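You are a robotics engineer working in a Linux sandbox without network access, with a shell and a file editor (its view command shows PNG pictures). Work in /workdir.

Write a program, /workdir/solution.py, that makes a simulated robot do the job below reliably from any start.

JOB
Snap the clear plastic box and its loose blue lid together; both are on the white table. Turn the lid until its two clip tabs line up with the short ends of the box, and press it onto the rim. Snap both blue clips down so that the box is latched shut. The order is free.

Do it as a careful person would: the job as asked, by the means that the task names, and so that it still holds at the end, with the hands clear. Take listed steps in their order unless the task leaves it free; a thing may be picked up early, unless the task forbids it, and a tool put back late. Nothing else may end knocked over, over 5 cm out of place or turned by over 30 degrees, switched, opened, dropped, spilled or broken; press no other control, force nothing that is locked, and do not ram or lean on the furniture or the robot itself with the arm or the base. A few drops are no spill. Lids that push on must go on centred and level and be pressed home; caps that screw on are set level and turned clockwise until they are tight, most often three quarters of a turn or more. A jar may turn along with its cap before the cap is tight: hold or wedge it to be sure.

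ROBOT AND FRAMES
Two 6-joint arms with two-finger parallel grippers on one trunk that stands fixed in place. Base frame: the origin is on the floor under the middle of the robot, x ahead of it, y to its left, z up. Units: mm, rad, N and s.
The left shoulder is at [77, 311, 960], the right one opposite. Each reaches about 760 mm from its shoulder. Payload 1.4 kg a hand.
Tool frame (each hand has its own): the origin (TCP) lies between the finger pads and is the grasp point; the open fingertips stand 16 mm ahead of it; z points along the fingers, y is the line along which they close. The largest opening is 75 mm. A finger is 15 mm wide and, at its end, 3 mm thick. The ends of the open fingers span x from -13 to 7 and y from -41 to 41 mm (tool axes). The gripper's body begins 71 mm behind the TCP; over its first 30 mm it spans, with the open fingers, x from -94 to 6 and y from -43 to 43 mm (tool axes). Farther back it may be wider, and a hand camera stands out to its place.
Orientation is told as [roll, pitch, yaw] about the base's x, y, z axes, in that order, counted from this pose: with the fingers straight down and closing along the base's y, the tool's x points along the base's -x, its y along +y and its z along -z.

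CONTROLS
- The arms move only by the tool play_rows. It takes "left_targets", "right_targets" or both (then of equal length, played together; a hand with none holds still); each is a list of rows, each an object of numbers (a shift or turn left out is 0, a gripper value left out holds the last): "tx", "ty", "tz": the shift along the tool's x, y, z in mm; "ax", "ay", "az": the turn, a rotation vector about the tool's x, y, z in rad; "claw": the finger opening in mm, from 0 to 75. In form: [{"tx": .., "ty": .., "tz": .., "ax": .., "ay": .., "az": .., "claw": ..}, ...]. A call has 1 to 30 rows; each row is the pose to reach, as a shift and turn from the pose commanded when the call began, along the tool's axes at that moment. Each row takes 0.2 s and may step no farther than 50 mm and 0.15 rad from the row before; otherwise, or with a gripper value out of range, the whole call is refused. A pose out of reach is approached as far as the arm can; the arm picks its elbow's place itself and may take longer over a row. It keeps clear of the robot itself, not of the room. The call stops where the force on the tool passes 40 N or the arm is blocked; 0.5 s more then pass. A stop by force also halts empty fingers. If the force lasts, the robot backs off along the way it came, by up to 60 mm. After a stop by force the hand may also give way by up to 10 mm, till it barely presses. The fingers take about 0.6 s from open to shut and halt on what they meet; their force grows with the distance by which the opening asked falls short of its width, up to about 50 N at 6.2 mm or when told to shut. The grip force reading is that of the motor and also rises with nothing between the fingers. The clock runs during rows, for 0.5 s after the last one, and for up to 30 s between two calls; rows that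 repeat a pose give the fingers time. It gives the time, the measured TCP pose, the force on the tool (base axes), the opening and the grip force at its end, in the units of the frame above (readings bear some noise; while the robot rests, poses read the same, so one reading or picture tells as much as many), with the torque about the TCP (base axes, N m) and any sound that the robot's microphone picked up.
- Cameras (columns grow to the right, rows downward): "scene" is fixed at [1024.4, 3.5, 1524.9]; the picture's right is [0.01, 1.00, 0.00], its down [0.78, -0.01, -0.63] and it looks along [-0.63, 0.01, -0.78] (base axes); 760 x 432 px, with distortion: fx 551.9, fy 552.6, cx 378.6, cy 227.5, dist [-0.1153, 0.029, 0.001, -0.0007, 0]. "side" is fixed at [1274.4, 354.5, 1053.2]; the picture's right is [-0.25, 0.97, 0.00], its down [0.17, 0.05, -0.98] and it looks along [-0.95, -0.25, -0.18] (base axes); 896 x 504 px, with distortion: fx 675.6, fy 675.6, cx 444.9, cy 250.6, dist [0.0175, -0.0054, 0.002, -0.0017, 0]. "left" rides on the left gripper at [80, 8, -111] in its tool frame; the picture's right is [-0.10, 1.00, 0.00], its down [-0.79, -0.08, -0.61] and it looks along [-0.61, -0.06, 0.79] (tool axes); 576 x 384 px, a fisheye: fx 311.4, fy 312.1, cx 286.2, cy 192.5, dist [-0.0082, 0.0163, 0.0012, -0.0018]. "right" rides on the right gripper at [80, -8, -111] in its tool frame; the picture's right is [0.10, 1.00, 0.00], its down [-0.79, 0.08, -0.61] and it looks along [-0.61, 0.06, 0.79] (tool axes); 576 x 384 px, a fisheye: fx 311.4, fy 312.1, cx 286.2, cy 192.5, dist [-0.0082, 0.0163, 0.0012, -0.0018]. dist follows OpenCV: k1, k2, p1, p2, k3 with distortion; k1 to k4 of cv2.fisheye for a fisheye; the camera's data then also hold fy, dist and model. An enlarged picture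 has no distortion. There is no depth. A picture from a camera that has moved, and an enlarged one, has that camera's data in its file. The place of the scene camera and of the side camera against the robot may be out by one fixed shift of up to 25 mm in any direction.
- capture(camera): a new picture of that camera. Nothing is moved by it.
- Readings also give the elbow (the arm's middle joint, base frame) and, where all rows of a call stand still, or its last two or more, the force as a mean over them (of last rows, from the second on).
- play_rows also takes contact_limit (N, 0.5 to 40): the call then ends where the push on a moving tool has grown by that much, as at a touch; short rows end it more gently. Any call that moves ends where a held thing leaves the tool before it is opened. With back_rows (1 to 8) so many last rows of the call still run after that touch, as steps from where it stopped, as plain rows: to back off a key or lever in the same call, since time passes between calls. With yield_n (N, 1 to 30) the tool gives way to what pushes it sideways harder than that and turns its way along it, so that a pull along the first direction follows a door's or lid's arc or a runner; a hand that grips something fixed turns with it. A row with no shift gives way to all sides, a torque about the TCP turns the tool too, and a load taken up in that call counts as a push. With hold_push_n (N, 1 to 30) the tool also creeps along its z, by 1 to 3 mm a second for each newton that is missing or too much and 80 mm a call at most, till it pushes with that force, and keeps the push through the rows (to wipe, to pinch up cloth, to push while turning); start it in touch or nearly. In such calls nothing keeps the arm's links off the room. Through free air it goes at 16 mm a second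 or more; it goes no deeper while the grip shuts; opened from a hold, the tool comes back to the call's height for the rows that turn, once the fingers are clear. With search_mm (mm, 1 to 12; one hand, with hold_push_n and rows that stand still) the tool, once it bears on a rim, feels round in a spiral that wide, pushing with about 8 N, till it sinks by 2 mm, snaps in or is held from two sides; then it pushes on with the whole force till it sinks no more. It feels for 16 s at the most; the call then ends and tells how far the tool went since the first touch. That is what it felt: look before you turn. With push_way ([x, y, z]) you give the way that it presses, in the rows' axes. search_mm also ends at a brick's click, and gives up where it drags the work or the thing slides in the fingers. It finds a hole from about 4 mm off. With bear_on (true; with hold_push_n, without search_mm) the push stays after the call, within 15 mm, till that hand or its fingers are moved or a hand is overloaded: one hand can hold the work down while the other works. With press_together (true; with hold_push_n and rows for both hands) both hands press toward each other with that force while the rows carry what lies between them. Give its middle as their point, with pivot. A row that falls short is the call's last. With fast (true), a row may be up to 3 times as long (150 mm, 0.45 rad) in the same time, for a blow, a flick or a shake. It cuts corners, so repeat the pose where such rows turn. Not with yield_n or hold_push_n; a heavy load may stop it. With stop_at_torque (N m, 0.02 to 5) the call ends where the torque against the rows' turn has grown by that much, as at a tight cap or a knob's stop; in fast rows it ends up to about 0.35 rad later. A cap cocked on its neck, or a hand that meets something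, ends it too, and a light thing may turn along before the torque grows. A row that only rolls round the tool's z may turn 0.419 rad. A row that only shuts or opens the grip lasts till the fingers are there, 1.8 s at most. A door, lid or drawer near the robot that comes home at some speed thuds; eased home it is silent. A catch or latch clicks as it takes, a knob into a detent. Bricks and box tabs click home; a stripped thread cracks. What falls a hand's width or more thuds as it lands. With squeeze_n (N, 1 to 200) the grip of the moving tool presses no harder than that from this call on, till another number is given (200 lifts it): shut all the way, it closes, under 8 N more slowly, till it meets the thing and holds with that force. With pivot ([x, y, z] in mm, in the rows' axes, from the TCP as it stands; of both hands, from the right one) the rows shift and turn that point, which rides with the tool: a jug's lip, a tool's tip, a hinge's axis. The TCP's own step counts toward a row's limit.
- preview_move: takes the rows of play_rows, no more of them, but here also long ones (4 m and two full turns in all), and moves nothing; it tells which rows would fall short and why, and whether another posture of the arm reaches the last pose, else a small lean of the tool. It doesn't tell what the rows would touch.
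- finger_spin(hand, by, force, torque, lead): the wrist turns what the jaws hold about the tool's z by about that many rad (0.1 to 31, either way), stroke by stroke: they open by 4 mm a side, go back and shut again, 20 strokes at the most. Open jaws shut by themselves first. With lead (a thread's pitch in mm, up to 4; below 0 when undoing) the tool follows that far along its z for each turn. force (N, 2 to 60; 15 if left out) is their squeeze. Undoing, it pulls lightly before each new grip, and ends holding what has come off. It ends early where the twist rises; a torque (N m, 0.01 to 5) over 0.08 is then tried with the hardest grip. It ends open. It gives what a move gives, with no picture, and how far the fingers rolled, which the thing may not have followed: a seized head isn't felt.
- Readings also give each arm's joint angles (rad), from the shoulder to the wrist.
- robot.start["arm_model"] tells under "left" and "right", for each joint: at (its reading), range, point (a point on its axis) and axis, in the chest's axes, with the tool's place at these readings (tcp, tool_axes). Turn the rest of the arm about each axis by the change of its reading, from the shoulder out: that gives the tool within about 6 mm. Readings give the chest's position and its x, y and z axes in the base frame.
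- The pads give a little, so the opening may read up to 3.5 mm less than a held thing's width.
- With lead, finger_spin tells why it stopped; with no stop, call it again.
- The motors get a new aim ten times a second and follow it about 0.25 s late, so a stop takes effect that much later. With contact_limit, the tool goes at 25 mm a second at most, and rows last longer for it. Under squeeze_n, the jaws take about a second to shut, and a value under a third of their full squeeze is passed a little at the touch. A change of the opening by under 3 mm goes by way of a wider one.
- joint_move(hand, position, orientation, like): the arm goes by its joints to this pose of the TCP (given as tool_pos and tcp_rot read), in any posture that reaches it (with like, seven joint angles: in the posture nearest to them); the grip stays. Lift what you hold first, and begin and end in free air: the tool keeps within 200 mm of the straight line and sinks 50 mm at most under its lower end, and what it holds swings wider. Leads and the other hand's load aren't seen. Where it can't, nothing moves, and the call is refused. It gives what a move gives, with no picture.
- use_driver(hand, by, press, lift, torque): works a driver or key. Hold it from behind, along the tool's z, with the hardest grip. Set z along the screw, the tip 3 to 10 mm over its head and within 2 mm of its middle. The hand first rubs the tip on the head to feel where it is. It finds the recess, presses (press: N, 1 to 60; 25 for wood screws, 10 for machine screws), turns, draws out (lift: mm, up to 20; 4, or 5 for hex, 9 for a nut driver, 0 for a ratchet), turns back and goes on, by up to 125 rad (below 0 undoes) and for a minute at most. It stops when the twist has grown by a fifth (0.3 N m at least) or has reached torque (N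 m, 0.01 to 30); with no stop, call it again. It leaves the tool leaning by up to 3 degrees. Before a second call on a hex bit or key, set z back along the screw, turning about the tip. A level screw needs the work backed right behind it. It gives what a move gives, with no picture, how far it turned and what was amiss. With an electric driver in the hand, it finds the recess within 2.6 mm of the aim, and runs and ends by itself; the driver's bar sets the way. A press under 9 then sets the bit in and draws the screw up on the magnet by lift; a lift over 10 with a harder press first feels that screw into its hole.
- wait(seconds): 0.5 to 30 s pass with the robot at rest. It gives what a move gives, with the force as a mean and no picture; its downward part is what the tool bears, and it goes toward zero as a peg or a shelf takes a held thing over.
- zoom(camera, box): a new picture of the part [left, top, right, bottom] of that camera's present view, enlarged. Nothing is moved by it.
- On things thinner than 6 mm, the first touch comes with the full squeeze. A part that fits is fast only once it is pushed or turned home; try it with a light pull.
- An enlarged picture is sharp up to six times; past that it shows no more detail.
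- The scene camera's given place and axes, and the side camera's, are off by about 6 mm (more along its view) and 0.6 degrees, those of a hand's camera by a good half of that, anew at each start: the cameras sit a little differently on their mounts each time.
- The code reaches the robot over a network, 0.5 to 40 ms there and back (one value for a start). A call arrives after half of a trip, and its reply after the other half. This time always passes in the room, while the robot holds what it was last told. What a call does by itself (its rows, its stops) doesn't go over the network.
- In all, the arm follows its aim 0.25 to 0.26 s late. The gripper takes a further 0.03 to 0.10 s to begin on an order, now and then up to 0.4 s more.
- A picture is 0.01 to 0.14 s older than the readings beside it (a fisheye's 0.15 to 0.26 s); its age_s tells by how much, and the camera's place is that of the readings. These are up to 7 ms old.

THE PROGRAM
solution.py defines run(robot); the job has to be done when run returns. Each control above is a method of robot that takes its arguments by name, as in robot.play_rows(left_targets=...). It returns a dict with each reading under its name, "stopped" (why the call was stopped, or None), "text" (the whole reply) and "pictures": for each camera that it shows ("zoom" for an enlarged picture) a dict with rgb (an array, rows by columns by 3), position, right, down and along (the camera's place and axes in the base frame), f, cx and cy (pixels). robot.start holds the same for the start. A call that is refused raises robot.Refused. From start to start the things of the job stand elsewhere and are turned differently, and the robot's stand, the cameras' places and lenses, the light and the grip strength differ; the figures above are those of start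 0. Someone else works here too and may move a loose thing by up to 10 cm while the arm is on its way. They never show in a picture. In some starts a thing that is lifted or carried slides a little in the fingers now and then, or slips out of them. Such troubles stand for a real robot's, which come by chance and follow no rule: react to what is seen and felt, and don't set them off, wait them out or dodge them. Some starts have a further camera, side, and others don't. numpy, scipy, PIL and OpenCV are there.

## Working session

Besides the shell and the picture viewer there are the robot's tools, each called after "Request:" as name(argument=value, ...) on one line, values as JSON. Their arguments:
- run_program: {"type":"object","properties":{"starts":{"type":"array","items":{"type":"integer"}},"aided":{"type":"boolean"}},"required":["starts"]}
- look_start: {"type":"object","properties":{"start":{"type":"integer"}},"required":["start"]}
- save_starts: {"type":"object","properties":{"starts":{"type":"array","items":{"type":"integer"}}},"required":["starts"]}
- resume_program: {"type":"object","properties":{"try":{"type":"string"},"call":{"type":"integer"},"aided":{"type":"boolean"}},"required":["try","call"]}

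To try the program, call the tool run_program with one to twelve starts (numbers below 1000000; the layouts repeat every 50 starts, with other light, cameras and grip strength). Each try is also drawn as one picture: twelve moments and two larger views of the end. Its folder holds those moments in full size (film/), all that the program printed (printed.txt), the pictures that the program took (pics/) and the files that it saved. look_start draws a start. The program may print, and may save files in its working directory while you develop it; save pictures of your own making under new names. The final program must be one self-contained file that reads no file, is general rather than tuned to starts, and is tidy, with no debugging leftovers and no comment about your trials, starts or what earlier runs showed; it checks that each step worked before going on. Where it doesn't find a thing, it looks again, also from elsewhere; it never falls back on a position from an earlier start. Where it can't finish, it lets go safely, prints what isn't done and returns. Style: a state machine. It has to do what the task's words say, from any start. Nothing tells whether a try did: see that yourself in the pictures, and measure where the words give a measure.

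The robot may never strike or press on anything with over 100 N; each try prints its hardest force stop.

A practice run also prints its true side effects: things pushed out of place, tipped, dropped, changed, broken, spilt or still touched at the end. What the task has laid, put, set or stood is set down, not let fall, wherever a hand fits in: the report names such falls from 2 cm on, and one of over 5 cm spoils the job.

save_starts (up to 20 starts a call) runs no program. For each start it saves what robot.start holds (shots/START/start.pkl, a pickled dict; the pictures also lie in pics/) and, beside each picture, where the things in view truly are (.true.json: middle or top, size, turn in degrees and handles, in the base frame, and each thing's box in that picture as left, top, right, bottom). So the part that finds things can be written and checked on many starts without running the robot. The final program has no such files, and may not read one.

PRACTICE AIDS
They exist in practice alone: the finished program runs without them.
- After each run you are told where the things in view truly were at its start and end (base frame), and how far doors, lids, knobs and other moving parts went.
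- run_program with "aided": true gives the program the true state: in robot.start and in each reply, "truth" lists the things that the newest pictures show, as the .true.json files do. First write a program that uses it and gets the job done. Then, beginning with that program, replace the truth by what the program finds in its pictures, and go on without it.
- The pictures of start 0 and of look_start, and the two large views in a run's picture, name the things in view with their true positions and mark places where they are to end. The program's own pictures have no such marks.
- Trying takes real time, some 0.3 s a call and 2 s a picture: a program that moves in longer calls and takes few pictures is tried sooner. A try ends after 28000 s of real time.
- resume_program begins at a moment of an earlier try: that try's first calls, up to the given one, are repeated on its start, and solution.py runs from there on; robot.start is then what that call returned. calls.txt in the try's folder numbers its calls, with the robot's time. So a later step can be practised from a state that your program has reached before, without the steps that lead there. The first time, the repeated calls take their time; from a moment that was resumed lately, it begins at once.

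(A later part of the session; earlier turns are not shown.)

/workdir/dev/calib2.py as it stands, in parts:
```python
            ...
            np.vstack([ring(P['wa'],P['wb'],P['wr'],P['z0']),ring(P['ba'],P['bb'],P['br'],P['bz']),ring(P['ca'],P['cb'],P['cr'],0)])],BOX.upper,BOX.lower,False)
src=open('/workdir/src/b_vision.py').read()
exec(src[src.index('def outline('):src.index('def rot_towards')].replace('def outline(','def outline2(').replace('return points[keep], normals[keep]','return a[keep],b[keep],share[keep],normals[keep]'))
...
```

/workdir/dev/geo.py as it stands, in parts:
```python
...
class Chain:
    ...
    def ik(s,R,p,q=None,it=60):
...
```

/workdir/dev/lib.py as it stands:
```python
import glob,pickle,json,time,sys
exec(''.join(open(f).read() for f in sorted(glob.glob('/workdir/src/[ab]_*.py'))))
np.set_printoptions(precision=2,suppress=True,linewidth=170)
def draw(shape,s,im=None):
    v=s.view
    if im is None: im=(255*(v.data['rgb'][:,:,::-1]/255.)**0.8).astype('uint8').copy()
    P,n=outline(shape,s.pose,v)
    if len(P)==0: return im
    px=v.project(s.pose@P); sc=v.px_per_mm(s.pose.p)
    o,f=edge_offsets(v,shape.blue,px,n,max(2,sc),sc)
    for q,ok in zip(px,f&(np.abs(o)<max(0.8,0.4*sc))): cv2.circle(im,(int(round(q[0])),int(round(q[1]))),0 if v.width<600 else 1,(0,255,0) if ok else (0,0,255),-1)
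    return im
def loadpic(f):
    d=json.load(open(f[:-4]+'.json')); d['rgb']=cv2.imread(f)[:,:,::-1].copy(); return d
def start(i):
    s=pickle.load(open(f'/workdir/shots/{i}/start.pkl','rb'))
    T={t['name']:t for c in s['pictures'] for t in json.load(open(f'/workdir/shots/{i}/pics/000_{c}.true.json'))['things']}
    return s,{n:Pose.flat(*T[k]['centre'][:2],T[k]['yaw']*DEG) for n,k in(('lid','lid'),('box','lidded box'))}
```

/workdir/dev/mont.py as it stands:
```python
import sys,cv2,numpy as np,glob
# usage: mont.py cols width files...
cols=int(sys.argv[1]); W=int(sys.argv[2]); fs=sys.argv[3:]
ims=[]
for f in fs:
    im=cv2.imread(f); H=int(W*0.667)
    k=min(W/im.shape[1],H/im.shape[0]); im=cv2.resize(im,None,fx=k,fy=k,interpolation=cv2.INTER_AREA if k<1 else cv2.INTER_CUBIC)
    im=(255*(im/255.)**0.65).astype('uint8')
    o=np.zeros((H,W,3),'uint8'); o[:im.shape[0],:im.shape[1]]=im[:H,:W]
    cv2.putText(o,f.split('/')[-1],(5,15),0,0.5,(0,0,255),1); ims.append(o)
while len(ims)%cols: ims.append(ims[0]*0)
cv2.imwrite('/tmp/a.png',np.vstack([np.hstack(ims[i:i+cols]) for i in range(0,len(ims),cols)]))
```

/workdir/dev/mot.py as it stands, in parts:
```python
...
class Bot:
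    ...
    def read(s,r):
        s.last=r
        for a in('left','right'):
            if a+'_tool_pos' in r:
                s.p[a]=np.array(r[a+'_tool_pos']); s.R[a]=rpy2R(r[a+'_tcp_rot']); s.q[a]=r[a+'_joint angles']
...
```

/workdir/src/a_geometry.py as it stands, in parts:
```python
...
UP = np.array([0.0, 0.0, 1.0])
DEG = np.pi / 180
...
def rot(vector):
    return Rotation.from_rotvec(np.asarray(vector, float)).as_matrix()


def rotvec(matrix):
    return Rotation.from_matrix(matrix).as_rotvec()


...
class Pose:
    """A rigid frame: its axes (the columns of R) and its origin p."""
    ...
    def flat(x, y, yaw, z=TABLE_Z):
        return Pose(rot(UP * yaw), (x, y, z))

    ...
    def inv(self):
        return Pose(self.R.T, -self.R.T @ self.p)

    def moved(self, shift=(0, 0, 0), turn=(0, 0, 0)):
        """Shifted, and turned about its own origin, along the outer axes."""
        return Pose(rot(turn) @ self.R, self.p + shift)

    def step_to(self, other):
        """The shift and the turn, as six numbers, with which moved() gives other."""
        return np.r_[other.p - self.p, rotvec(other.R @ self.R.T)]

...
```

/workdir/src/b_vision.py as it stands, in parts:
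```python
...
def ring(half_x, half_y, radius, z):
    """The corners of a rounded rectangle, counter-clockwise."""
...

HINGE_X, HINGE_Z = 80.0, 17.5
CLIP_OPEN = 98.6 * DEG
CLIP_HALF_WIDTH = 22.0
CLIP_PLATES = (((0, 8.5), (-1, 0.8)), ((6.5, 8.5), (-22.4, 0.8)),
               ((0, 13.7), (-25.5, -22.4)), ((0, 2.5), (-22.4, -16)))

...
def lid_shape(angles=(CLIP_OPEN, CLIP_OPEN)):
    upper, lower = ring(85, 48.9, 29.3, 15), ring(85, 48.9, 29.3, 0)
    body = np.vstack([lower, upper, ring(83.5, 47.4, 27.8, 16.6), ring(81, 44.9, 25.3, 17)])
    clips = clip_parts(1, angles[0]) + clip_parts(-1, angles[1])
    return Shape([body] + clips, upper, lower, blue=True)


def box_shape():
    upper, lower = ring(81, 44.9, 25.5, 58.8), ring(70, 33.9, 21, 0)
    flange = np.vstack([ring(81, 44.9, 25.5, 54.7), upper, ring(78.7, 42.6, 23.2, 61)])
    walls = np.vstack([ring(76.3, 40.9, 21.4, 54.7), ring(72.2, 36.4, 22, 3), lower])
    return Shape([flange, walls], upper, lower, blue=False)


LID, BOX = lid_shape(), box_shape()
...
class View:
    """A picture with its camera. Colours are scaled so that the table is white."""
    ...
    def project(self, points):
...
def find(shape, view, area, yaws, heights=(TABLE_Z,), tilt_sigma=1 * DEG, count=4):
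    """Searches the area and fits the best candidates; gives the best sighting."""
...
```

```bash
cd /workdir; python3 - <<'EOF'
import re
s=open('src/b_vision.py').read()
s=s.replace('''HINGE_X, HINGE_Z = 80.0, 17.5''','''HINGE_X, HINGE_Z = 79.8, 17.0''')
s=s.replace('''(((0, 8.5), (-1, 0.8)), ((6.5, 8.5), (-22.4, 0.8)),
               ((0, 13.7), (-25.5, -22.4)), ((0, 2.5), (-22.4, -16)))''','''(((0, 8.7), (-1, 0.8)), ((6.5, 8.7), (-22.2, 0.8)),
               ((0, 13.8), (-25.3, -22.2)), ((0, 2.5), (-22.2, -15.7)))''')
s=s.replace('ring(85, 48.9, 29.3, 15), ring(85, 48.9, 29.3, 0)','ring(84.75, 48.7, 29.35, 14.8), ring(84.85, 48.8, 29.45, 0)')
s=s.replace('ring(83.5, 47.4, 27.8, 16.6), ring(81, 44.9, 25.3, 17)','ring(83.1, 47.05, 27.7, 16.5), ring(80.8, 44.7, 25.4, 16.95)')
s=s.replace('ring(81, 44.9, 25.5, 58.8), ring(70, 33.9, 21, 0)','ring(81.35, 45.25, 25.95, 59.15), ring(70.35, 34.4, 21.2, 0)')
s=s.replace('ring(81, 44.9, 25.5, 54.7), upper, ring(78.7, 42.6, 23.2, 61)','ring(81.35, 45.25, 25.95, 54.95), upper, ring(78.5, 42.4, 23.1, 61.25)')
s=s.replace('ring(76.3, 40.9, 21.4, 54.7), ring(72.2, 36.4, 22, 3)','ring(77.1, 41.3, 23.2, 54.95), ring(72.5, 36.45, 21.85, 3.25)')
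open('src/b_vision.py','w').write(s)
EOF
cat > /tmp/t.py <<'EOF'
exec(open('/workdir/dev/lib.py').read())
for d in sorted(glob.glob('/workdir/runs/009*')):
    T,out=pickle.load(open(d+'/data.pkl','rb'))
    for k,(a,R,p,q,cR,cp,pic) in enumerate(out):
        n='lid' if a=='right' else 'lidded box'; sh=LID if a=='right' else BOX
        t=Pose.flat(*T[n]['centre'][:2],T[n]['yaw']*DEG); v=View(pic)
        s=find(sh,v,(t.p[0]-40,t.p[0]+40,t.p[1]-40,t.p[1]+40),t.yaw+np.array([-7,0,7])*DEG,heights=(735,750,765),tilt_sigma=5*DEG)
        tool=Pose(R,p); true=t@s.pose.inv()@tool; e=tool.step_to(true)
        print(d[-2:],k,a,f'{s.support:.2f}','q',np.array(q)[[0,1,3,4,5,6]],'dp',np.round(e[:3],1),'dR',np.round(e[3:]/DEG,1),'tool',np.round(R.T@e[:3],1),np.round(R.T@e[3:]/DEG,1))
        cv2.imwrite(f'/tmp/h_{d[-1]}_{k:02d}.png',draw(sh,s))
EOF
python3 /tmp/t.py; python3 dev/mont.py 3 576 /tmp/h_3_{00,02,11,13,14,16}.png
```

```text
11 0 right 0.51 q [ 0.63  0.44  1.59  0.75  1.56 -0.06] dp [-16.  -26.6 -16. ] dR [-5.6  2.1  1.4] tool [ 33.  -10.2   4.8] [ 2.2  5.2 -2.4]
11 1 right 0.66 q [ 0.61  0.71  1.31  0.99  1.4  -0.94] dp [ -1.4 -27.3  -5.9] dR [-3.6  9.2  1.9] tool [27.9  1.3  0. ] [-9.3  3.7  0. ]
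11 2 right 0.69 q [ 0.62  0.78  1.4   0.83  1.4  -0.94] dp [ -1.6 -27.8  -5.5] dR [-3.8  9.2  1.9] tool [28.4  1.4 -0.6] [-9.3  3.8  0. ]
11 3 right 0.65 q [ 0.61  0.74  1.31  0.99  1.4  -0.94] dp [ -2.1 -27.4  -6.1] dR [-3.4  9.2  1.9] tool [28.1  1.9  0.7] [-9.4  3.5 -0. ]
11 4 right 0.75 q [ 0.69  0.55  1.62  0.85  1.41 -0.87] dp [  1.2 -31.   -4.8] dR [-4.4  9.1  1.6] tool [31.3 -1.1 -1.6] [-9.3  4.4  0.4]
11 5 right 0.68 q [ 0.61  0.71  1.32  0.98  1.4  -0.95] dp [ -1.4 -27.1  -5.8] dR [-3.4  9.   2. ] tool [27.7  1.5 -0. ] [-9.3  3.4 -0. ]
11 6 right 0.55 q [ 0.68  0.81  1.14  1.04  1.4  -0.89] dp [  1.3 -33.2  -6.4] dR [-3.9  9.1  1.7] tool [33.8 -1.1 -1.1] [-9.3  3.8  0.3]
11 7 right 0.66 q [ 0.61  0.74  1.31  0.99  1.4  -0.95] dp [ -2.4 -27.6  -6.2] dR [-3.5  9.1  1.9] tool [28.3  2.3  0.6] [-9.3  3.5  0. ]
11 8 right 0.58 q [ 0.51  0.59  1.58  0.7   1.13 -0.99] dp [ -3.2 -23.1  -9.9] dR [-2.8  9.5  2. ] tool [25.   3.  -2.7] [-9.2  2.8  2.9]
11 9 right 0.69 q [ 0.6   0.8   1.16  1.16  1.39 -1.48] dp [ -0.7 -29.2  -5.2] dR [-3.4  9.6  1.3] tool [25.6 14.9  0.4] [-10.1  -1.7   0.6]
11 10 right 0.71 q [ 0.58  0.62  1.52  0.7   1.41 -0.45] dp [ -2.8 -25.2 -11. ] dR [-3.8  9.2  2.3] tool [ 25.6 -10.    2.5] [-6.6  7.8 -0.1]
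11 11 right 0.77 q [0.57 0.67 1.34 0.74 1.8  0.52] dp [ -0.3 -23.8 -15.4] dR [-4.5  9.6  2.2] tool [  7.1 -23.9  13.4] [ 3.   9.7 -3.8]
11 12 right 0.89 q [0.63 0.54 1.57 0.68 1.82 0.59] dp [  2.1 -27.5 -15.4] dR [-4.8  9.7  2.2] tool [  4.5 -27.4  14.9] [ 3.4  9.7 -3.9]
11 13 left 1.02 q [ 0.2   0.13  1.96  0.75  1.41 -0.47] dp [ 0.2 -0.6 -7.4] dR [ 1.9  1.2 -2.7] tool [ 2.  -0.3  7.1] [0.2 2.1 2.7]
11 14 left 1.00 q [ 0.34  0.33  1.76  1.05  1.57 -1.22] dp [-0.1  2.  -6.4] dR [ 1.6  1.5 -2.6] tool [ 2.1 -0.1  6.4] [1.5 1.6 2.6]
11 15 left 0.91 q [ 0.34  0.39  1.87  0.87  1.57 -1.22] dp [-0.4  2.  -5.8] dR [ 1.3  1.5 -2.8] tool [ 2.1 -0.5  5.8] [1.5 1.2 2.8]
11 16 left 0.69 q [0.18 0.46 1.52 0.99 1.59 0.17] dp [-0.5 -3.5 -7.1] dR [ 1.7  1.2 -2.9] tool [ 1.7 -3.5  6.9] [-1.2  1.3  3.1]
t3 0 right 0.98 q [ 0.56  0.6   1.36  0.83  1.53 -0.12] dp [-1.1 -3.6 -2. ] dR [-0.5  1.5 -0.3] tool [ 3.6 -2.1  0.8] [-0.4  1.5  0.4]
t3 1 right 0.65 q [ 0.56  0.92  0.95  1.15  1.4  -1.  ] dp [-2.6 -6.3 -0.9] dR [0.  2.  0.1] tool [ 6.3  2.5 -0.5] [-1.9  0.   0.3]
t3 2 right 0.62 q [ 0.56  0.95  1.07  0.99  1.4  -1.  ] dp [-3.4 -4.6 -1.1] dR [-0.5  1.5  0. ] tool [4.7 3.4 0.1] [-1.5  0.6  0.3]
t3 3 right 0.57 q [ 0.56  0.94  0.97  1.14  1.4  -1.  ] dp [-3.  -4.9 -1.7] dR [-0.4  2.  -0. ] tool [5.1 3.  0.8] [-1.9  0.4  0.4]
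t3 4 right 0.70 q [ 0.62  0.7   1.37  0.96  1.4  -0.94] dp [-2.5 -7.8 -1.6] dR [-0.5  1.5 -0.1] tool [8.  2.5 0.1] [-1.5  0.4  0.4]
t3 5 right 0.65 q [ 0.55  0.91  0.97  1.14  1.4  -1.  ] dp [-2.6 -6.6 -0.9] dR [0.1 1.9 0.1] tool [ 6.7  2.6 -0.5] [-1.9 -0.1  0.3]
t3 6 right 0.57 q [ 0.62  1.07  0.67  1.27  1.4  -0.95] dp [-1.1 -9.1 -1.3] dR [ 0.1  2.  -0.1] tool [ 9.2  1.1 -0.7] [-2.  -0.1  0.5]
t3 7 right 0.64 q [ 0.56  0.94  0.94  1.16  1.4  -1.  ] dp [-3.1 -5.7 -1.8] dR [-0.2  1.8 -0. ] tool [6.  3.  0.7] [-1.8  0.2  0.4]
t3 8 right 0.58 q [ 0.46  0.77  1.28  0.86  1.12 -1.05] dp [-3.5 -5.4 -1.8] dR [-0.2  2.   0.1] tool [ 5.6  3.5 -1. ] [-1.8  0.3  0.9]
t3 9 right 0.64 q [ 0.54  1.06  0.69  1.38  1.39 -1.54] dp [-1.1 -8.2 -1.6] dR [-0.3  2.2 -0.7] tool [6.8 5.  0.4] [-1.9 -0.8  1.1]
t3 10 right 0.68 q [ 0.53  0.79  1.24  0.83  1.4  -0.5 ] dp [-3.3 -2.4 -2.4] dR [-0.4  1.6  0.1] tool [4.3 1.7 1. ] [-1.2  1.1  0.3]
t3 11 right 0.58 q [0.52 0.88 0.97 0.9  1.78 0.47] dp [ 1.3 -0.1 -3. ] dR [-0.6  1.5  0.1] tool [ 0.1 -0.1  3.3] [ 0.5  1.5 -0.3]
t3 12 right 0.94 q [0.57 0.7  1.32 0.76 1.79 0.52] dp [ 1.3 -2.1 -3.5] dR [-0.8  1.3 -0.3] tool [ 0.2 -2.1  3.7] [ 0.8  1.3 -0.1]
t3 13 left 0.91 q [ 0.3   0.12  1.98  0.73  1.45 -0.37] dp [ 0.3  1.9 -4.5] dR [-2.   3.   1.4] tool [2.4 1.6 3.9] [ 2.8  1.  -2.5]
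t3 14 left 0.71 q [ 0.44  0.33  1.75  1.06  1.56 -1.13] dp [-1.   2.5 -6.9] dR [-1.9  3.2  2.3] tool [ 2.6 -1.   6.9] [ 3.2 -1.9 -2.3]
t3 15 left 0.57 q [ 0.44  0.39  1.86  0.88  1.56 -1.13] dp [-8.6 14.3  0.6] dR [-2.2  1.5  2.2] tool [14.3 -8.5 -0.8] [ 1.5 -2.2 -2.2]
t3 16 left 1.01 q [0.27 0.45 1.53 0.99 1.61 0.26] dp [ 2.2  2.2 -4.2] dR [-2.4  3.2  1.3] tool [-1.4  2.2  4.6] [ 2.1  3.1 -1.8]
```

View /tmp/a.png

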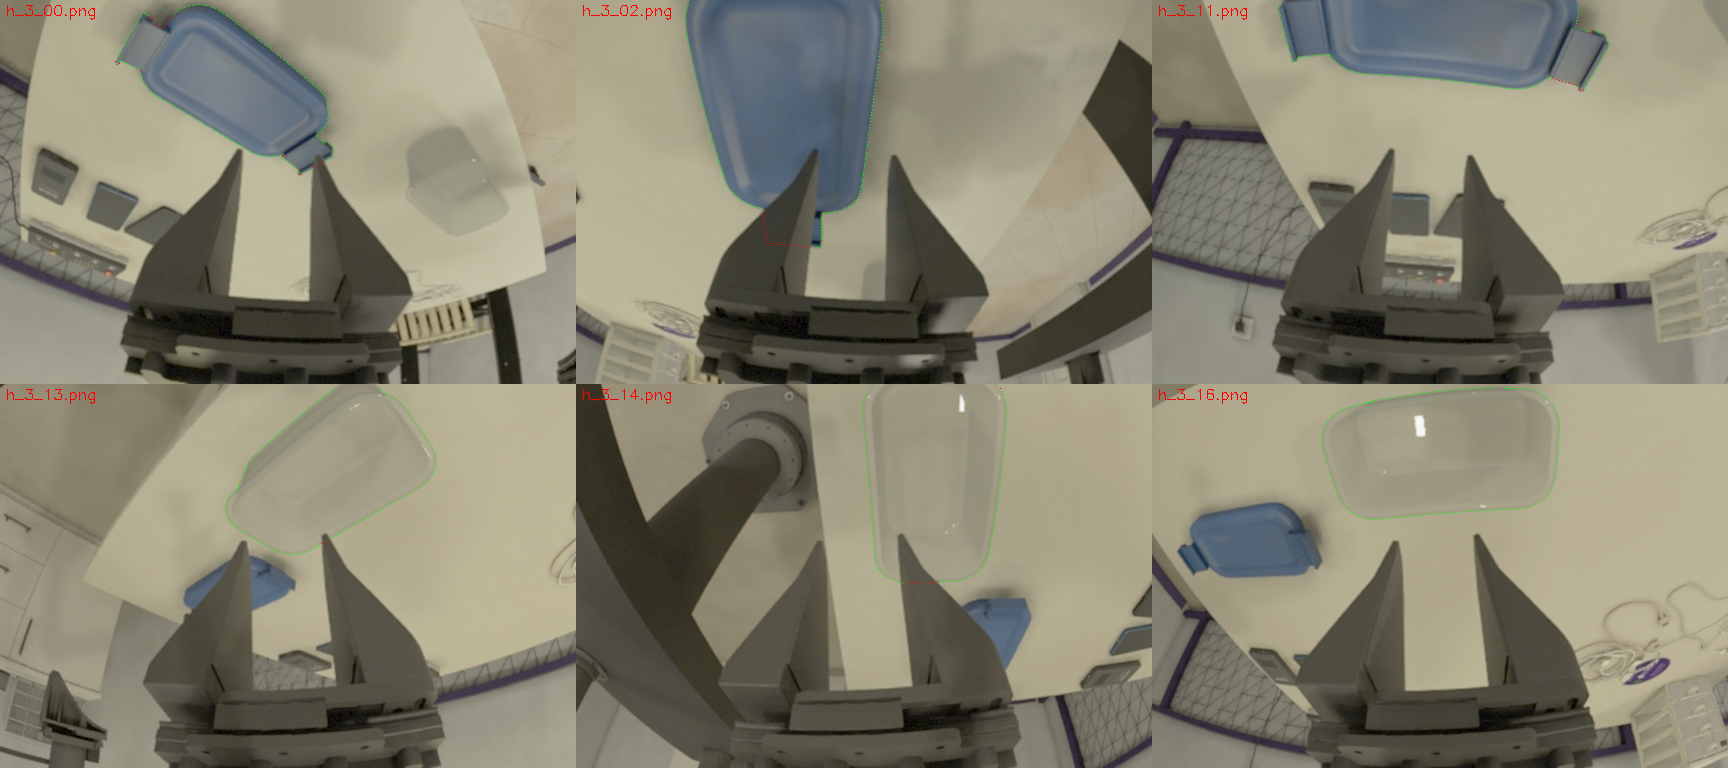

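```bash
cd /workdir; cat > /tmp/t2.py <<'EOF'
exec(open('/workdir/dev/lib.py').read())
sys.path.insert(0,'/workdir/dev'); from geo import Chain
from scipy.optimize import least_squares
for d,i in(('/workdir/runs/009_start11',11),('/workdir/runs/009_start3',3)):
    T,out=pickle.load(open(d+'/data.pkl','rb')); s0,_=start(i); ch=Chain(s0['arm_model']['right']); obs=[]
    for k,(a,R,p,q,cR,cp,pic) in enumerate(out):
        if a!='right': continue
        t=Pose.flat(*T['lid']['centre'][:2],T['lid']['yaw']*DEG); v=View(pic)
        s=find(LID,v,(t.p[0]-70,t.p[0]+70,t.p[1]-70,t.p[1]+70),t.yaw+np.array([-7,0,7])*DEG,heights=(720,735,750,765,780),tilt_sigma=8*DEG)
        s=fit(LID,v,s.pose,20,8*DEG)
        tool=Pose(R,p); obs.append((np.array(q),tool,tool.inv()@s.pose,s))
    def fk(q): R,p,_,_=ch.fk(q); return Pose(R,p)
    print('fk err',[np.round(np.linalg.norm(fk(o[0]).p-o[1].p),1) for o in obs])
    def errs(x):
        dq=np.insert(x[:6],2,0)*DEG; M=Pose().moved(x[6:9],x[9:12]*DEG); E=[]
        for q,tool,rel,s in obs:
            true=fk(q+dq)@fk(q).inv()@tool
            e=t.step_to(true@M@rel); E.append(np.r_[e[:3],e[3:]/DEG])
        return np.array(E)
    o=least_squares(lambda x:np.r_[(errs(x)/[.5,.5,.5,.2,.2,.2]).ravel(),x[:6]/5,x[6:9]/3,x[9:]/.4],np.zeros(12),loss='soft_l1')
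    print(i,'dq',o.x[:6],'mount',o.x[6:]); 
    for e,ob in zip(errs(o.x),obs): print(e,round(ob[3].support,2),np.sqrt(np.diag(ob[3].covariance))/[1,1,1,DEG,DEG,DEG])
EOF
python3 /tmp/t2.py
```

```text
fk err [np.float64(0.3), np.float64(0.5), np.float64(0.3), np.float64(0.9), np.float64(0.4), np.float64(0.4), np.float64(0.2), np.float64(0.3), np.float64(0.4), np.float64(0.4), np.float64(0.4), np.float64(0.2), np.float64(0.5)]
11 dq [-3.58  6.44 -9.31 12.61 -1.98 -5.1 ] mount [-0.35  2.29  0.58 -1.04  0.29 -0.05]
[ 1.55  4.01  6.07 -0.04 -0.14  0.08] 0.72 [0.59 0.34 0.69 0.38 0.56 0.34]
[-0.73 -0.54 -0.94  0.01 -0.05 -0.1 ] 0.65 [0.11 0.25 0.28 0.29 0.54 0.13]
[ 0.12  0.33 -3.14  0.07  0.11 -0.13] 0.68 [0.07 0.18 0.15 0.16 0.27 0.08]
[-0.35 -0.36 -0.3  -0.11  0.01 -0.14] 0.65 [0.1  0.22 0.25 0.24 0.56 0.12]
[ 1.27  9.25  2.53  0.15 -0.14  0.21] 0.75 [0.22 0.22 0.32 0.22 0.37 0.19]
[-0.87 -0.73 -1.13 -0.12  0.08 -0.15] 0.67 [0.11 0.22 0.27 0.27 0.54 0.12]
[-2.79  1.99 -2.42 -0.29 -0.19  0.12] 0.54 [0.1  0.69 0.25 0.44 0.43 0.16]
[-0.1  -0.12 -0.46 -0.05  0.06 -0.13] 0.66 [0.1  0.22 0.25 0.24 0.55 0.13]
[ 7.57 -0.31  2.65  0.14 -1.56 -0.14] 0.58 [0.1  0.4  0.22 0.21 0.4  0.11]
[-3.8   0.02 -2.51 -0.06 -0.33  0.32] 0.69 [0.08 0.26 0.27 0.26 0.33 0.1 ]
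[ 4.23 -0.96  2.21  0.1  -0.31 -0.21] 0.72 [0.2  0.22 0.28 0.19 0.35 0.15]
[-1.91 -7.06  1.49  0.24  0.1  -0.01] 0.76 [0.21 0.18 0.23 0.34 0.25 0.31]
[-0.95  0.29  5.42  0.11 -0.05  0.02] 0.89 [0.24 0.16 0.22 0.27 0.25 0.31]
fk err [np.float64(0.4), np.float64(0.5), np.float64(0.7), np.float64(0.1), np.float64(0.3), np.float64(0.8), np.float64(0.6), np.float64(0.4), np.float64(0.8), np.float64(0.5), np.float64(0.3), np.float64(0.2), np.float64(0.5)]
3 dq [-0.73  1.11 -1.41  1.88 -0.34 -0.49] mount [-0.81  3.12 -0.91 -0.36 -0.18 -0.04]
[0.32 1.63 0.45 0.2  0.01 0.3 ] 0.98 [0.36 0.16 0.47 0.37 0.33 0.31]
[-0.23 -0.23 -0.87 -0.36 -0.2  -0.16] 0.65 [0.12 0.77 0.36 0.45 0.42 0.14]
[ 0.03 -0.93 -1.1   0.19  0.25 -0.1 ] 0.62 [0.07 0.54 0.21 0.26 0.31 0.09]
[ 0.12 -0.66  0.26  0.08 -0.22 -0.09] 0.57 [0.11 0.66 0.32 0.4  0.45 0.14]
[-0.08  3.33  0.3   0.02  0.22  0.02] 0.7 [0.23 0.67 0.43 0.4  0.4  0.24]
[-0.37  0.   -0.87 -0.42 -0.11 -0.17] 0.65 [0.12 0.8  0.36 0.45 0.43 0.14]
[-1.67  1.64 -0.5  -0.55 -0.32 -0.03] 0.57 [0.11 0.62 0.41 0.57 0.42 0.18]
[-0.08 -0.34  0.11 -0.13 -0.06 -0.1 ] 0.64 [0.11 0.77 0.33 0.42 0.41 0.13]
[ 1.8   0.06  0.39  0.06 -0.4  -0.09] 0.58 [0.11 1.   0.32 0.35 0.38 0.14]
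[-2.16  0.34 -0.44 -0.17 -0.39  0.56] 0.64 [0.11 0.3  0.34 0.34 0.41 0.12]
[ 1.47 -1.59  0.43  0.15 -0.05 -0.14] 0.68 [0.21 0.38 0.38 0.33 0.38 0.2 ]
[-0.8  -3.47 -0.14  0.23 -0.19  0.01] 0.56 [0.2  0.29 0.19 0.48 0.29 0.38]
[-0.5   0.08  1.19  0.38  0.04  0.3 ] 0.94 [0.2  0.2  0.21 0.31 0.21 0.31]
```

```bash
cd /workdir; cat > /tmp/t2.py <<'EOF'
exec(open('/workdir/dev/lib.py').read())
sys.path.insert(0,'/workdir/dev'); from geo import Chain
from scipy.optimize import least_squares
for d,i in(('/workdir/runs/009_start11',11),('/workdir/runs/009_start3',3)):
    T,out=pickle.load(open(d+'/data.pkl','rb')); s0,_=start(i); ch=Chain(s0['arm_model']['right']); obs=[]
    for k,(a,R,p,q,cR,cp,pic) in enumerate(out):
        if a!='right': continue
        t=Pose.flat(*T['lid']['centre'][:2],T['lid']['yaw']*DEG); v=View(pic)
        s=find(LID,v,(t.p[0]-70,t.p[0]+70,t.p[1]-70,t.p[1]+70),t.yaw+np.array([-7,0,7])*DEG,heights=(720,735,750,765,780),tilt_sigma=8*DEG)
        s=fit(LID,v,s.pose,20,8*DEG)
        tool=Pose(R,p); obs.append((np.array(q),tool,tool.inv()@s.pose,s))
    def fk(q): R,p,_,_=ch.fk(q); return Pose(R,p)
    for name,sig in(('off+shift',[5]*6+[3]*3+[.4]*3+[100]*3+[.001]*6+[.001]*3),('off+gain',[5]*6+[3]*3+[.4]*3+[.001]*3+[5]*6+[.001]*3),('off+tool',[5]*6+[50]*3+[5]*3+[.001]*3+[.001]*6+[.001]*3),('off+shift+baserot',[5]*6+[3]*3+[.4]*3+[100]*3+[.001]*6+[5]*3)):
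        def errs(x):
            M=Pose().moved(x[6:9],x[9:12]*DEG); E=[]
            for q,tool,rel,s in obs:
                dq=np.insert(x[:6],2,0)*DEG+np.insert(x[15:21],2,0)*DEG*(q-obs[1][0])
                true=(fk(q+dq)@fk(q).inv()@tool).moved(x[12:15])
                true=Pose(p=t.p)@Pose(rot(x[21:24]*DEG))@Pose(p=-t.p)@true
                e=t.step_to(true@M@rel); E.append(np.r_[e[:3],e[3:]/DEG])
            return np.array(E)
        o=least_squares(lambda x:np.r_[(errs(x)/[.5,.5,.5,.2,.2,.2]).ravel(),x/sig],np.zeros(24),loss='soft_l1',x_scale=sig)
        print(i,name,'dq',o.x[:6],'mount',o.x[6:12],'shift',o.x[12:15],'gain',o.x[15:21],o.x[21:]); print('   rms',np.sqrt((errs(o.x)**2).mean(0)))
EOF
python3 /tmp/t2.py
```

```text
11 off+shift dq [ 0.28 -0.44  1.62  9.16 -2.44 -1.46] mount [-0.43  2.7   0.28  0.19 -0.21 -0.04] shift [44.13 -8.32 -5.06] gain [-0.  0. -0. -0.  0.  0.] [0. 0. 0.]
   rms [0.68 1.13 0.62 0.14 0.13 0.15]
11 off+gain dq [-3.74  7.11 -8.6  10.91 -1.59 -5.26] mount [-2.39  6.5  -7.56 -1.49  0.05 -0.06] shift [ 0. -0.  0.] gain [-6.76 -2.56  0.78 -1.08  0.52  0.05] [0. 0. 0.]
   rms [0.67 1.55 0.77 0.17 0.42 0.28]
11 off+tool dq [-3.6   6.38 -9.22 12.54 -1.99 -2.14] mount [-0.44  0.1   0.68 -1.07  0.36 -3.04] shift [0. 0. 0.] gain [-0. -0.  0. -0.  0.  0.] [-0.  0.  0.]
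   rms [2.86 3.49 2.92 0.15 0.47 0.15]
11 off+shift+baserot dq [-0.18  1.2   1.26  9.37 -1.83 -1.63] mount [-0.51  3.   -0.45  0.14 -0.16 -0.04] shift [44.54 -0.62  4.82] gain [-0.  0. -0. -0.  0. -0.] [ 1.4  -0.9   0.28]
   rms [0.54 0.98 0.63 0.17 0.14 0.16]
3 off+shift dq [ 0.73  0.05  0.76  1.28 -0.33  0.82] mount [-0.01  3.62 -0.44  0.26 -0.54 -0.03] shift [12.99 -7.04  1.87] gain [-0.  0. -0.  0.  0.  0.] [0. 0. 0.]
   rms [0.48 0.97 0.49 0.21 0.16 0.22]
3 off+gain dq [-0.83  2.12 -2.44  2.15 -0.23 -0.7 ] mount [-1.51  4.96 -4.87 -0.29 -0.52 -0.04] shift [0. 0. 0.] gain [-3.52  0.15  0.76 -0.12 -0.24  0.19] [0. 0. 0.]
   rms [0.49 0.84 0.54 0.17 0.27 0.25]
3 off+tool dq [-0.73  1.14 -1.38  1.83 -0.33  0.43] mount [-0.87  2.46 -1.21 -0.39 -0.19 -0.97] shift [0. 0. 0.] gain [-0. -0.  0. -0.  0.  0.] [-0.  0.  0.]
   rms [1.03 1.58 0.65 0.27 0.22 0.22]
3 off+shift+baserot dq [0.13 1.91 0.7  1.33 0.05 0.42] mount [-0.3   4.21 -1.74  0.14 -0.49 -0.04] shift [15.67  2.69 16.16] gain [-0.  0. -0.  0. -0.  0.] [ 1.36 -1.41  0.24]
   rms [0.35 0.84 0.55 0.24 0.16 0.22]
```

```bash
cd /workdir
cat > /tmp/t2.py <<'EOF'
exec(open('/workdir/dev/lib.py').read())
sys.path.insert(0,'/workdir/dev'); from geo import Chain
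for d,i in(('/workdir/runs/009_start11',11),('/workdir/runs/009_start3',3)):
    T,out=pickle.load(open(d+'/data.pkl','rb')); s0,_=start(i); prev=None
    for k,(a,R,p,q,cR,cp,pic) in enumerate(out):
        ch=Chain(s0['arm_model'][a],s0['chest position'])
        qc,e=ch.ik(cR,cp,q); qm,e=ch.ik(R,p,q)
        if prev is not None and k!=13: print(a[0],'moved',np.round((qm-prev)[ch.idx]*1000).astype(int),'\tlag',np.round((qc-qm)[ch.idx]*1000).astype(int))
        prev=qm
EOF
python3 /tmp/t2.py
```

```text
r moved [ -18  273 -283  238 -156 -883] 	lag [-2 10  0  1 -3 -9]
r moved [   1   66   84 -151   -1    2] 	lag [ -3   7  14  -9  -2 -10]
r moved [  0 -39 -81 152   1  -6] 	lag [ -2 -17  -3   0  -3  -5]
r moved [  78 -193  306 -133    1   73] 	lag [  6 -11  -1  -3   6   8]
r moved [ -83  167 -297  124   -4  -82] 	lag [  3  10 -13   8   0   4]
r moved [  68  102 -184   62    3   64] 	lag [  4  12 -11  12   6   9]
r moved [-65 -78 168 -52  -2 -59] 	lag [  0 -14   3  -2  -1  -2]
r moved [-101 -145  276 -285 -274  -47] 	lag [ -3 -14   0   2  -8  -6]
r moved [  88  211 -427  455  260 -487] 	lag [  5  12  -7   4  10 -10]
r moved [ -16 -185  363 -454   22 1030] 	lag [ -2 -20  14  -9   8   9]
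r moved [ -10   48 -175   39  385  970] 	lag [  0  19 -21  17   8   9]
r moved [  61 -125  228  -61   24   66] 	lag [  3 -14   5  -2   7   5]
l moved [ 144  192 -199  305  154 -753] 	lag [-1  8 -6  3  6 -6]
l moved [  -1   64  111 -182   -1   -1] 	lag [ 0 12  0  0  6 -5]
l moved [-156   72 -352  120   28 1400] 	lag [ -2   5 -10   5  10   5]
r moved [  -8  320 -412  321 -130 -885] 	lag [ -3  14 -11   8  -7  -7]
r moved [   0   37  117 -156   -1    1] 	lag [-4 17 -1 -2 -7 -8]
r moved [ -1 -11 -99 146   0   0] 	lag [ -3 -11 -29  18  -7  -8]
r moved [  64 -242  404 -183    0   57] 	lag [  5 -10  -7   4   1   7]
r moved [ -67  209 -404  183   -1  -63] 	lag [  0  21 -28  17  -6  -3]
r moved [  62  160 -304  132    0   57] 	lag [  4  14 -11   8   2   7]
r moved [ -61 -121  262 -106    0  -54] 	lag [ -1 -18  13  -8  -6  -6]
r moved [ -97 -173  343 -307 -281  -50] 	lag [ -2 -15   6  -5 -13  -5]
r moved [  84  284 -590  522  273 -490] 	lag [  5  20 -20  15   5  -6]
r moved [ -16 -272  555 -553    4 1037] 	lag [ -3 -15   1  -2   3   6]
r moved [  -6   91 -266   70  382  976] 	lag [-1  8  3 -1  5  6]
r moved [  48 -177  348 -134   16   49] 	lag [  5 -16   4  -3   8   7]
l moved [ 136  214 -224  326  109 -755] 	lag [ 3  8 -8  2 11 -2]
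l moved [   0   63  110 -179    2    2] 	lag [ 3 13  0 -4  9 -4]
l moved [-165   53 -331  116   52 1384] 	lag [-4  4 -1  0  4  7]
```

```bash
cd /workdir; cat > /tmp/t2.py <<'EOF'
exec(open('/workdir/dev/lib.py').read())
R0=np.diag([-1.,1,-1])
tiles=[]
for a in('left','right'):
  for i in range(10):
    s,_=start(i); v=View(s['pictures'][a]); tool=Pose(Rotation.from_euler('xyz',s[a+'_tcp_rot']).as_matrix()@R0,s[a+'_tool_pos'])
    m=tool.inv()@v.pose
    P=np.array([[x,y*sg,16] for sg in(1,-1) for x in(-7,7) for y in(37.5,40.5)])
    px=v.project(tool@P)
    if i<2: print(a,m.p,m.R.T.round(3).tolist(),px.round(1).tolist())
    im=(255*(v.data['rgb'][:,:,::-1]/255.)**0.6).astype('uint8'); row=[]
    for k in(1,0):
        c=np.round(px[4*k+2]).astype(int); t=cv2.resize(im[c[1]-20:c[1]+25,c[0]-22:c[0]+23],None,fx=4,fy=4,interpolation=cv2.INTER_CUBIC)
        for q in px[4*k:4*k+4]: cv2.circle(t,tuple(np.round((q-c+[22.5,20.5])*4).astype(int).tolist()),2,(0,0,255),-1)
        row.append(t)
    tiles.append(np.hstack(row))
cv2.imwrite('/tmp/a.png',np.vstack([np.hstack(tiles[5*r:5*r+5]) for r in range(4)]))
EOF
python3 /tmp/t2.py
```

```text
left [  81.19    7.73 -110.75] [[-0.097, 0.995, -0.001], [-0.787, -0.077, -0.612], [-0.609, -0.058, 0.791]] [[362.2, 171.7], [368.0, 171.3], [363.3, 147.3], [369.4, 146.9], [214.6, 183.5], [209.1, 184.0], [208.2, 160.4], [202.5, 161.0]]
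left [  80.89    8.29 -110.81] [[-0.097, 0.995, 0.0], [-0.788, -0.077, -0.611], [-0.608, -0.06, 0.792]] [[361.6, 171.6], [367.4, 171.2], [362.7, 147.2], [368.8, 146.8], [214.0, 183.4], [208.5, 183.9], [207.6, 160.3], [201.8, 160.9]]
right [  80.21   -7.71 -110.78] [[0.098, 0.995, -0.001], [-0.787, 0.077, -0.612], [-0.609, 0.06, 0.791]] [[357.4, 181.8], [362.9, 182.3], [363.8, 158.5], [369.5, 159.2], [209.3, 170.0], [203.5, 169.5], [208.2, 145.4], [202.1, 145.1]]
right [  80.2    -7.62 -110.65] [[0.097, 0.995, 0.001], [-0.788, 0.077, -0.611], [-0.608, 0.058, 0.792]] [[357.9, 182.4], [363.5, 182.9], [364.3, 159.1], [370.1, 159.7], [209.7, 170.4], [203.9, 170.0], [208.6, 145.9], [202.5, 145.5]]
```

View /tmp/a.png

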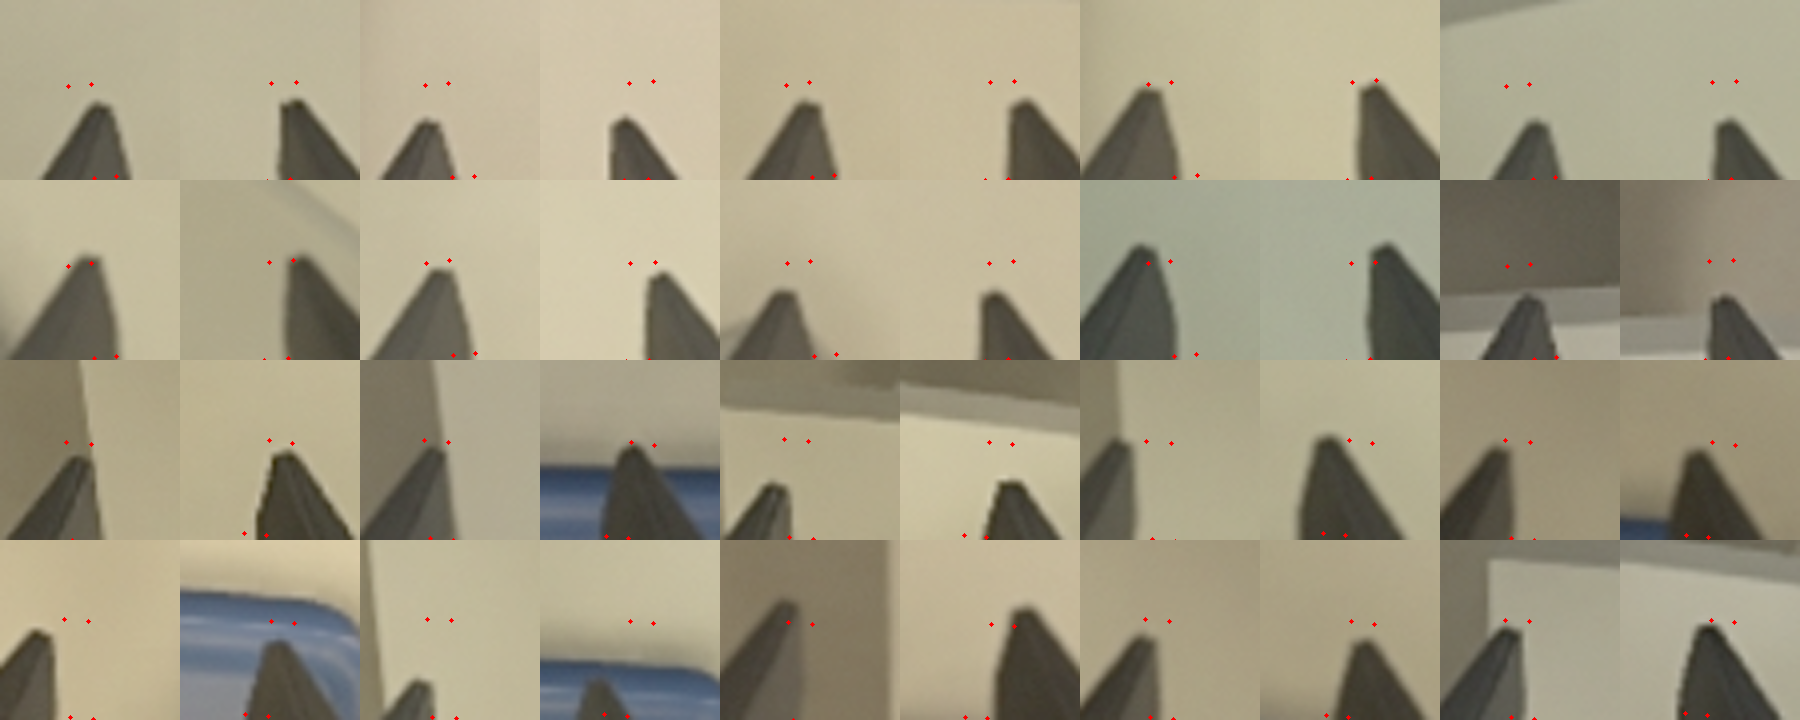

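```bash
cd /workdir; python3 - <<'EOF'
s=open('src/a_geometry.py').read()
s=s.replace('''    return Rotation.from_rotvec(np.asarray(vector, float)).as_matrix()''','''    return cv2.Rodrigues(np.array(vector, float))[0]''')
open('src/a_geometry.py','w').write(s)
EOF
cat > src/c_arms.py <<'EOF'
# ---------------------------------------------------------------- arms

FINGERS_DOWN = np.diag([-1.0, 1.0, -1.0])
FRICTION_LAG = np.array([0.003, 0.012, 0.009, 0.005, 0.006, 0.006])
JOINT_MARGIN = np.array([0.05, 0.05, 0.35, 0.05, 0.05, 0.05])
ROWS_PER_CALL = 30


def tool_pose(point, yaw, lean=0.0, roll=0.0, tip=0.0):
    """The tool at a yaw, leant about its closing line and rolled about its x.

    The spot that lies `tip` ahead of the TCP along the fingers is put on the point."""
    R = rot(UP * yaw) @ FINGERS_DOWN @ rot([roll, 0, 0]) @ rot([0, lean, 0])
    return Pose(R, np.asarray(point, float) - tip * R[:, 2])


class Arm:
    """One arm: its kinematics, its readings and the estimated errors of these."""

    def __init__(self, name, start):
        self.name = name
        model = start["arm_model"][name]
        chest = Pose(np.array(start["chest axes"]).T, start["chest position"])
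        self.used = [i for i, axis in enumerate(model["axis"]) if any(axis)]
        self.at = np.array(model["at"])[self.used]
        self.limits = np.array(model["range"])[self.used].T + np.array([JOINT_MARGIN, -JOINT_MARGIN])
        self.points = chest @ np.array(model["point"])[self.used]
        self.axes = np.array(model["axis"])[self.used] @ chest.R.T
        self.axes /= np.linalg.norm(self.axes, axis=1, keepdims=True)
        tool = chest @ Pose(np.array(model["tool_axes"]).T, model["tcp"])
        self.tool = Pose(Rotation.from_matrix(tool.R).as_matrix(), tool.p)
        self.ahead = self.at * [0, 1, 1, 1, 1, 0]
        self.errors = np.zeros(15)
        self.read(start)
        self.command = self.q.copy()

    def read(self, reply):
        turn = Rotation.from_euler("xyz", reply[self.name + "_tcp_rot"]).as_matrix()
        self.reading = Pose(turn @ FINGERS_DOWN, reply[self.name + "_tool_pos"])
        seed = np.array(reply[self.name + "_joint angles"])[self.used]
        self.q = self.inverse(self.reading, seed, limited=False)[0]
        self.opening = reply[self.name + "_gripper_width"]
        self.force = np.array(reply[self.name + "_force"])

    def chain(self, q):
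        R, p, axes, points = np.eye(3), np.zeros(3), [], []
        for axis, point, angle in zip(self.axes, self.points, q - self.at):
            axes.append(R @ axis)
            points.append(R @ point + p)
            R = R @ rot(axis * angle)
            p = points[-1] - R @ point
        return Pose(R, p) @ self.tool, np.array(axes), np.array(points)

    def forward(self, q):
        return self.chain(q)[0]

    def inverse(self, goal, q, limited=True, offset=0.0):
        """Joint readings that bring the tool nearest to the goal, and the miss in mm."""
        weights = np.array([1, 1, 1, 200, 200, 200])
        for _ in range(25):
            pose, axes, points = self.chain(q + offset)
            error = pose.step_to(goal) * weights
            if np.linalg.norm(error) < 0.03:
                break
            jacobian = np.vstack([np.cross(axes, pose.p - points).T, 200 * axes.T])
            step = jacobian.T @ np.linalg.solve(jacobian @ jacobian.T + 16 * np.eye(6), error)
            q = q + step * min(1, 0.5 / np.abs(step).max())
            if limited:
                q = np.clip(q, *self.limits)
        return q, np.linalg.norm(error)

    def shift(self, errors):
        """The error of the tool's place that doesn't depend on the posture."""
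        return errors[6:9] + self.forward(self.ahead).p - self.forward(self.ahead + errors[:6]).p

    def true_pose(self, q=None, errors=None):
        q = self.q if q is None else q
        errors = self.errors if errors is None else errors
        return self.forward(q + errors[:6]).moved(self.shift(errors))

    def solve(self, goal, seed=None):
        """Joint readings at which the tool truly has the goal's pose, and the miss in mm."""
        seed = self.q if seed is None else seed
        return self.inverse(goal.moved(-self.shift(self.errors)), seed, offset=self.errors[:6])

    def rows(self, path, opening):
        origin = self.forward(self.command).inv()
        rows = []
        for q in path:
            step = origin @ self.forward(q)
            row = dict(zip(("tx", "ty", "tz", "ax", "ay", "az"), map(float, np.r_[step.p, rotvec(step.R)])))
            rows.append(row if opening is None else {**row, "claw": float(opening)})
        return rows


EOF
cat > dev/mk.sh <<'EOF'
#!/bin/bash
# usage: mk.sh [glob letters]  (stdin: run())
cat /workdir/src/[${1:-abc}]_*.py /workdir/dev/log.py - > /workdir/solution.py
EOF
cat > dev/log.py <<'EOF'
import pickle
np.set_printoptions(precision=1,suppress=True,linewidth=170)
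def log(*a):
    with open('log.txt','a') as f: print(*a,file=f)
EOF
dev/mk.sh <<'EOF'
def run(robot):
    a=Arm('right',robot.start)
    def play(path):
        r=robot.play_rows(right_targets=a.rows(path,None)); a.command=np.array(path[-1]); a.read(r); return r
    goal=tool_pose([430,0,840],90*DEG,-10*DEG)
    q,m=a.solve(goal)
    r=robot.joint_move(hand='right',position=goal.p.tolist(),orientation=Rotation.from_matrix(goal.R@FINGERS_DOWN).as_euler('xyz').tolist())
    a.read(r); a.command=q; log(r['text'])
    rng=np.random.default_rng(0)
    def err(g): 
        e=g.step_to(a.reading); return f'{e[:3]} {e[3:]/DEG}'
    log('joint_move',err(goal))
    for method in('ff','dither','ff_over','pulse'):
        for k in range(5):
            g=goal.moved(rng.uniform(-4,4,3),rng.uniform(-1,1,3)*DEG); q,_=a.solve(g); out=[]
            if method=='ff':
                for it in range(4):
                    e=q-a.q
                    if it==0: c=q+FRICTION_LAG*np.sign(e)*0.8
                    else:
                        lag=a.command-a.q
                        c=np.where(np.abs(e)<FRICTION_LAG*0.12,q+0.5*lag,np.where(lag*e>0,a.command+e,q+0.7*FRICTION_LAG*np.sign(e)))
                    play([c,c]); out.append(err(g))
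            elif method=='dither':
                bias=np.zeros(6)
                for it in range(3):
                    play([q+bias+FRICTION_LAG*amp*(-1)**j for j,amp in enumerate(np.linspace(3.0,0.8,14))]+[q+bias]); out.append(err(g)); bias+=0.7*(q-a.q)
            elif method=='ff_over':
                bias=np.zeros(6)
                for it in range(3):
                    play([q+bias+FRICTION_LAG*amp*(-1)**j for j,amp in enumerate(np.linspace(1.9,0.7,10)) for _ in range(2)]+[q+bias]); out.append(err(g)); bias+=0.7*(q-a.q)
            else:
                for it in range(4):
                    e=q-a.q; s=np.sign(e)*(np.abs(e)>FRICTION_LAG*0.12)
                    play([q+s*FRICTION_LAG*(1.3+0.2*it)+e,q,q]); out.append(err(g))
            log(method,' | '.join(out))
EOF
```

```text
(no output)
```

Request:
run_program(starts=[3])

```text
start 3: the program crashed; ended at 20 s after 22 calls; force stops 0; side effects: none; picture: runs/010_start3/film.png
truly, at the start (base frame, mm): lidded box middle [419.0, 194.0, 780.0], turned 92.0 degrees; right lid clip middle [520.0, -144.0, 775.0], turned to 98.6 degrees (shut 0.0, open 100.0); left lid clip middle [520.0, 43.0, 775.0], turned to 98.6 degrees (shut 0.0, open 100.0); lid middle [520.0, -50.0, 758.0], turned -90.0 degrees
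truly, at the end (base frame, mm): lidded box middle [419.0, 194.0, 780.0], turned 92.0 degrees; right lid clip middle [520.0, -144.0, 775.0], turned to 98.6 degrees (shut 0.0, open 100.0); left lid clip middle [520.0, 43.0, 775.0], turned to 98.6 degrees (shut 0.0, open 100.0); lid middle [520.0, -50.0, 758.0], turned -90.0 degrees; black phone middle [844.0, 19.0, 754.0], turned 82.0 degrees; blue phone middle [853.0, -70.0, 754.0], turned 94.0 degrees; power bank middle [837.0, -178.0, 757.0], turned 88.0 degrees
truly, parts that move: right lid clip turns from 0 (shut) to 100 (open) degrees: 98.6 at the start, 98.6 to 98.6 on the way, 98.6 at the end; left lid clip turns from 0 (shut) to 100 (open) degrees: 98.6 at the start, 98.6 to 98.6 on the way, 98.6 at the end
Traceback (most recent call last):
  File "solution.py", line 479, in run
    play([q+bias+FRICTION_LAG*amp*(-1)**j for j,amp in enumerate(np.linspace(3.0,0.8,14))]+[q+bias]); out.append(err(g)); bias+=0.7*(q-a.q)
    ~~~~^^^^^^^^^^^^^^^^^^^^^^^^^^^^^^^^^^^^^^^^^^^^^^^^^^^^^^^^^^^^^^^^^^^^^^^^^^^^^^^^^^^^^^^^^^^^
  File "solution.py", line 456, in play
    r=robot.play_rows(right_targets=a.rows(path,None)); a.command=np.array(path[-1]); a.read(r); return r
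Refused: row 2 steps farther than a row can; nothing moved
```

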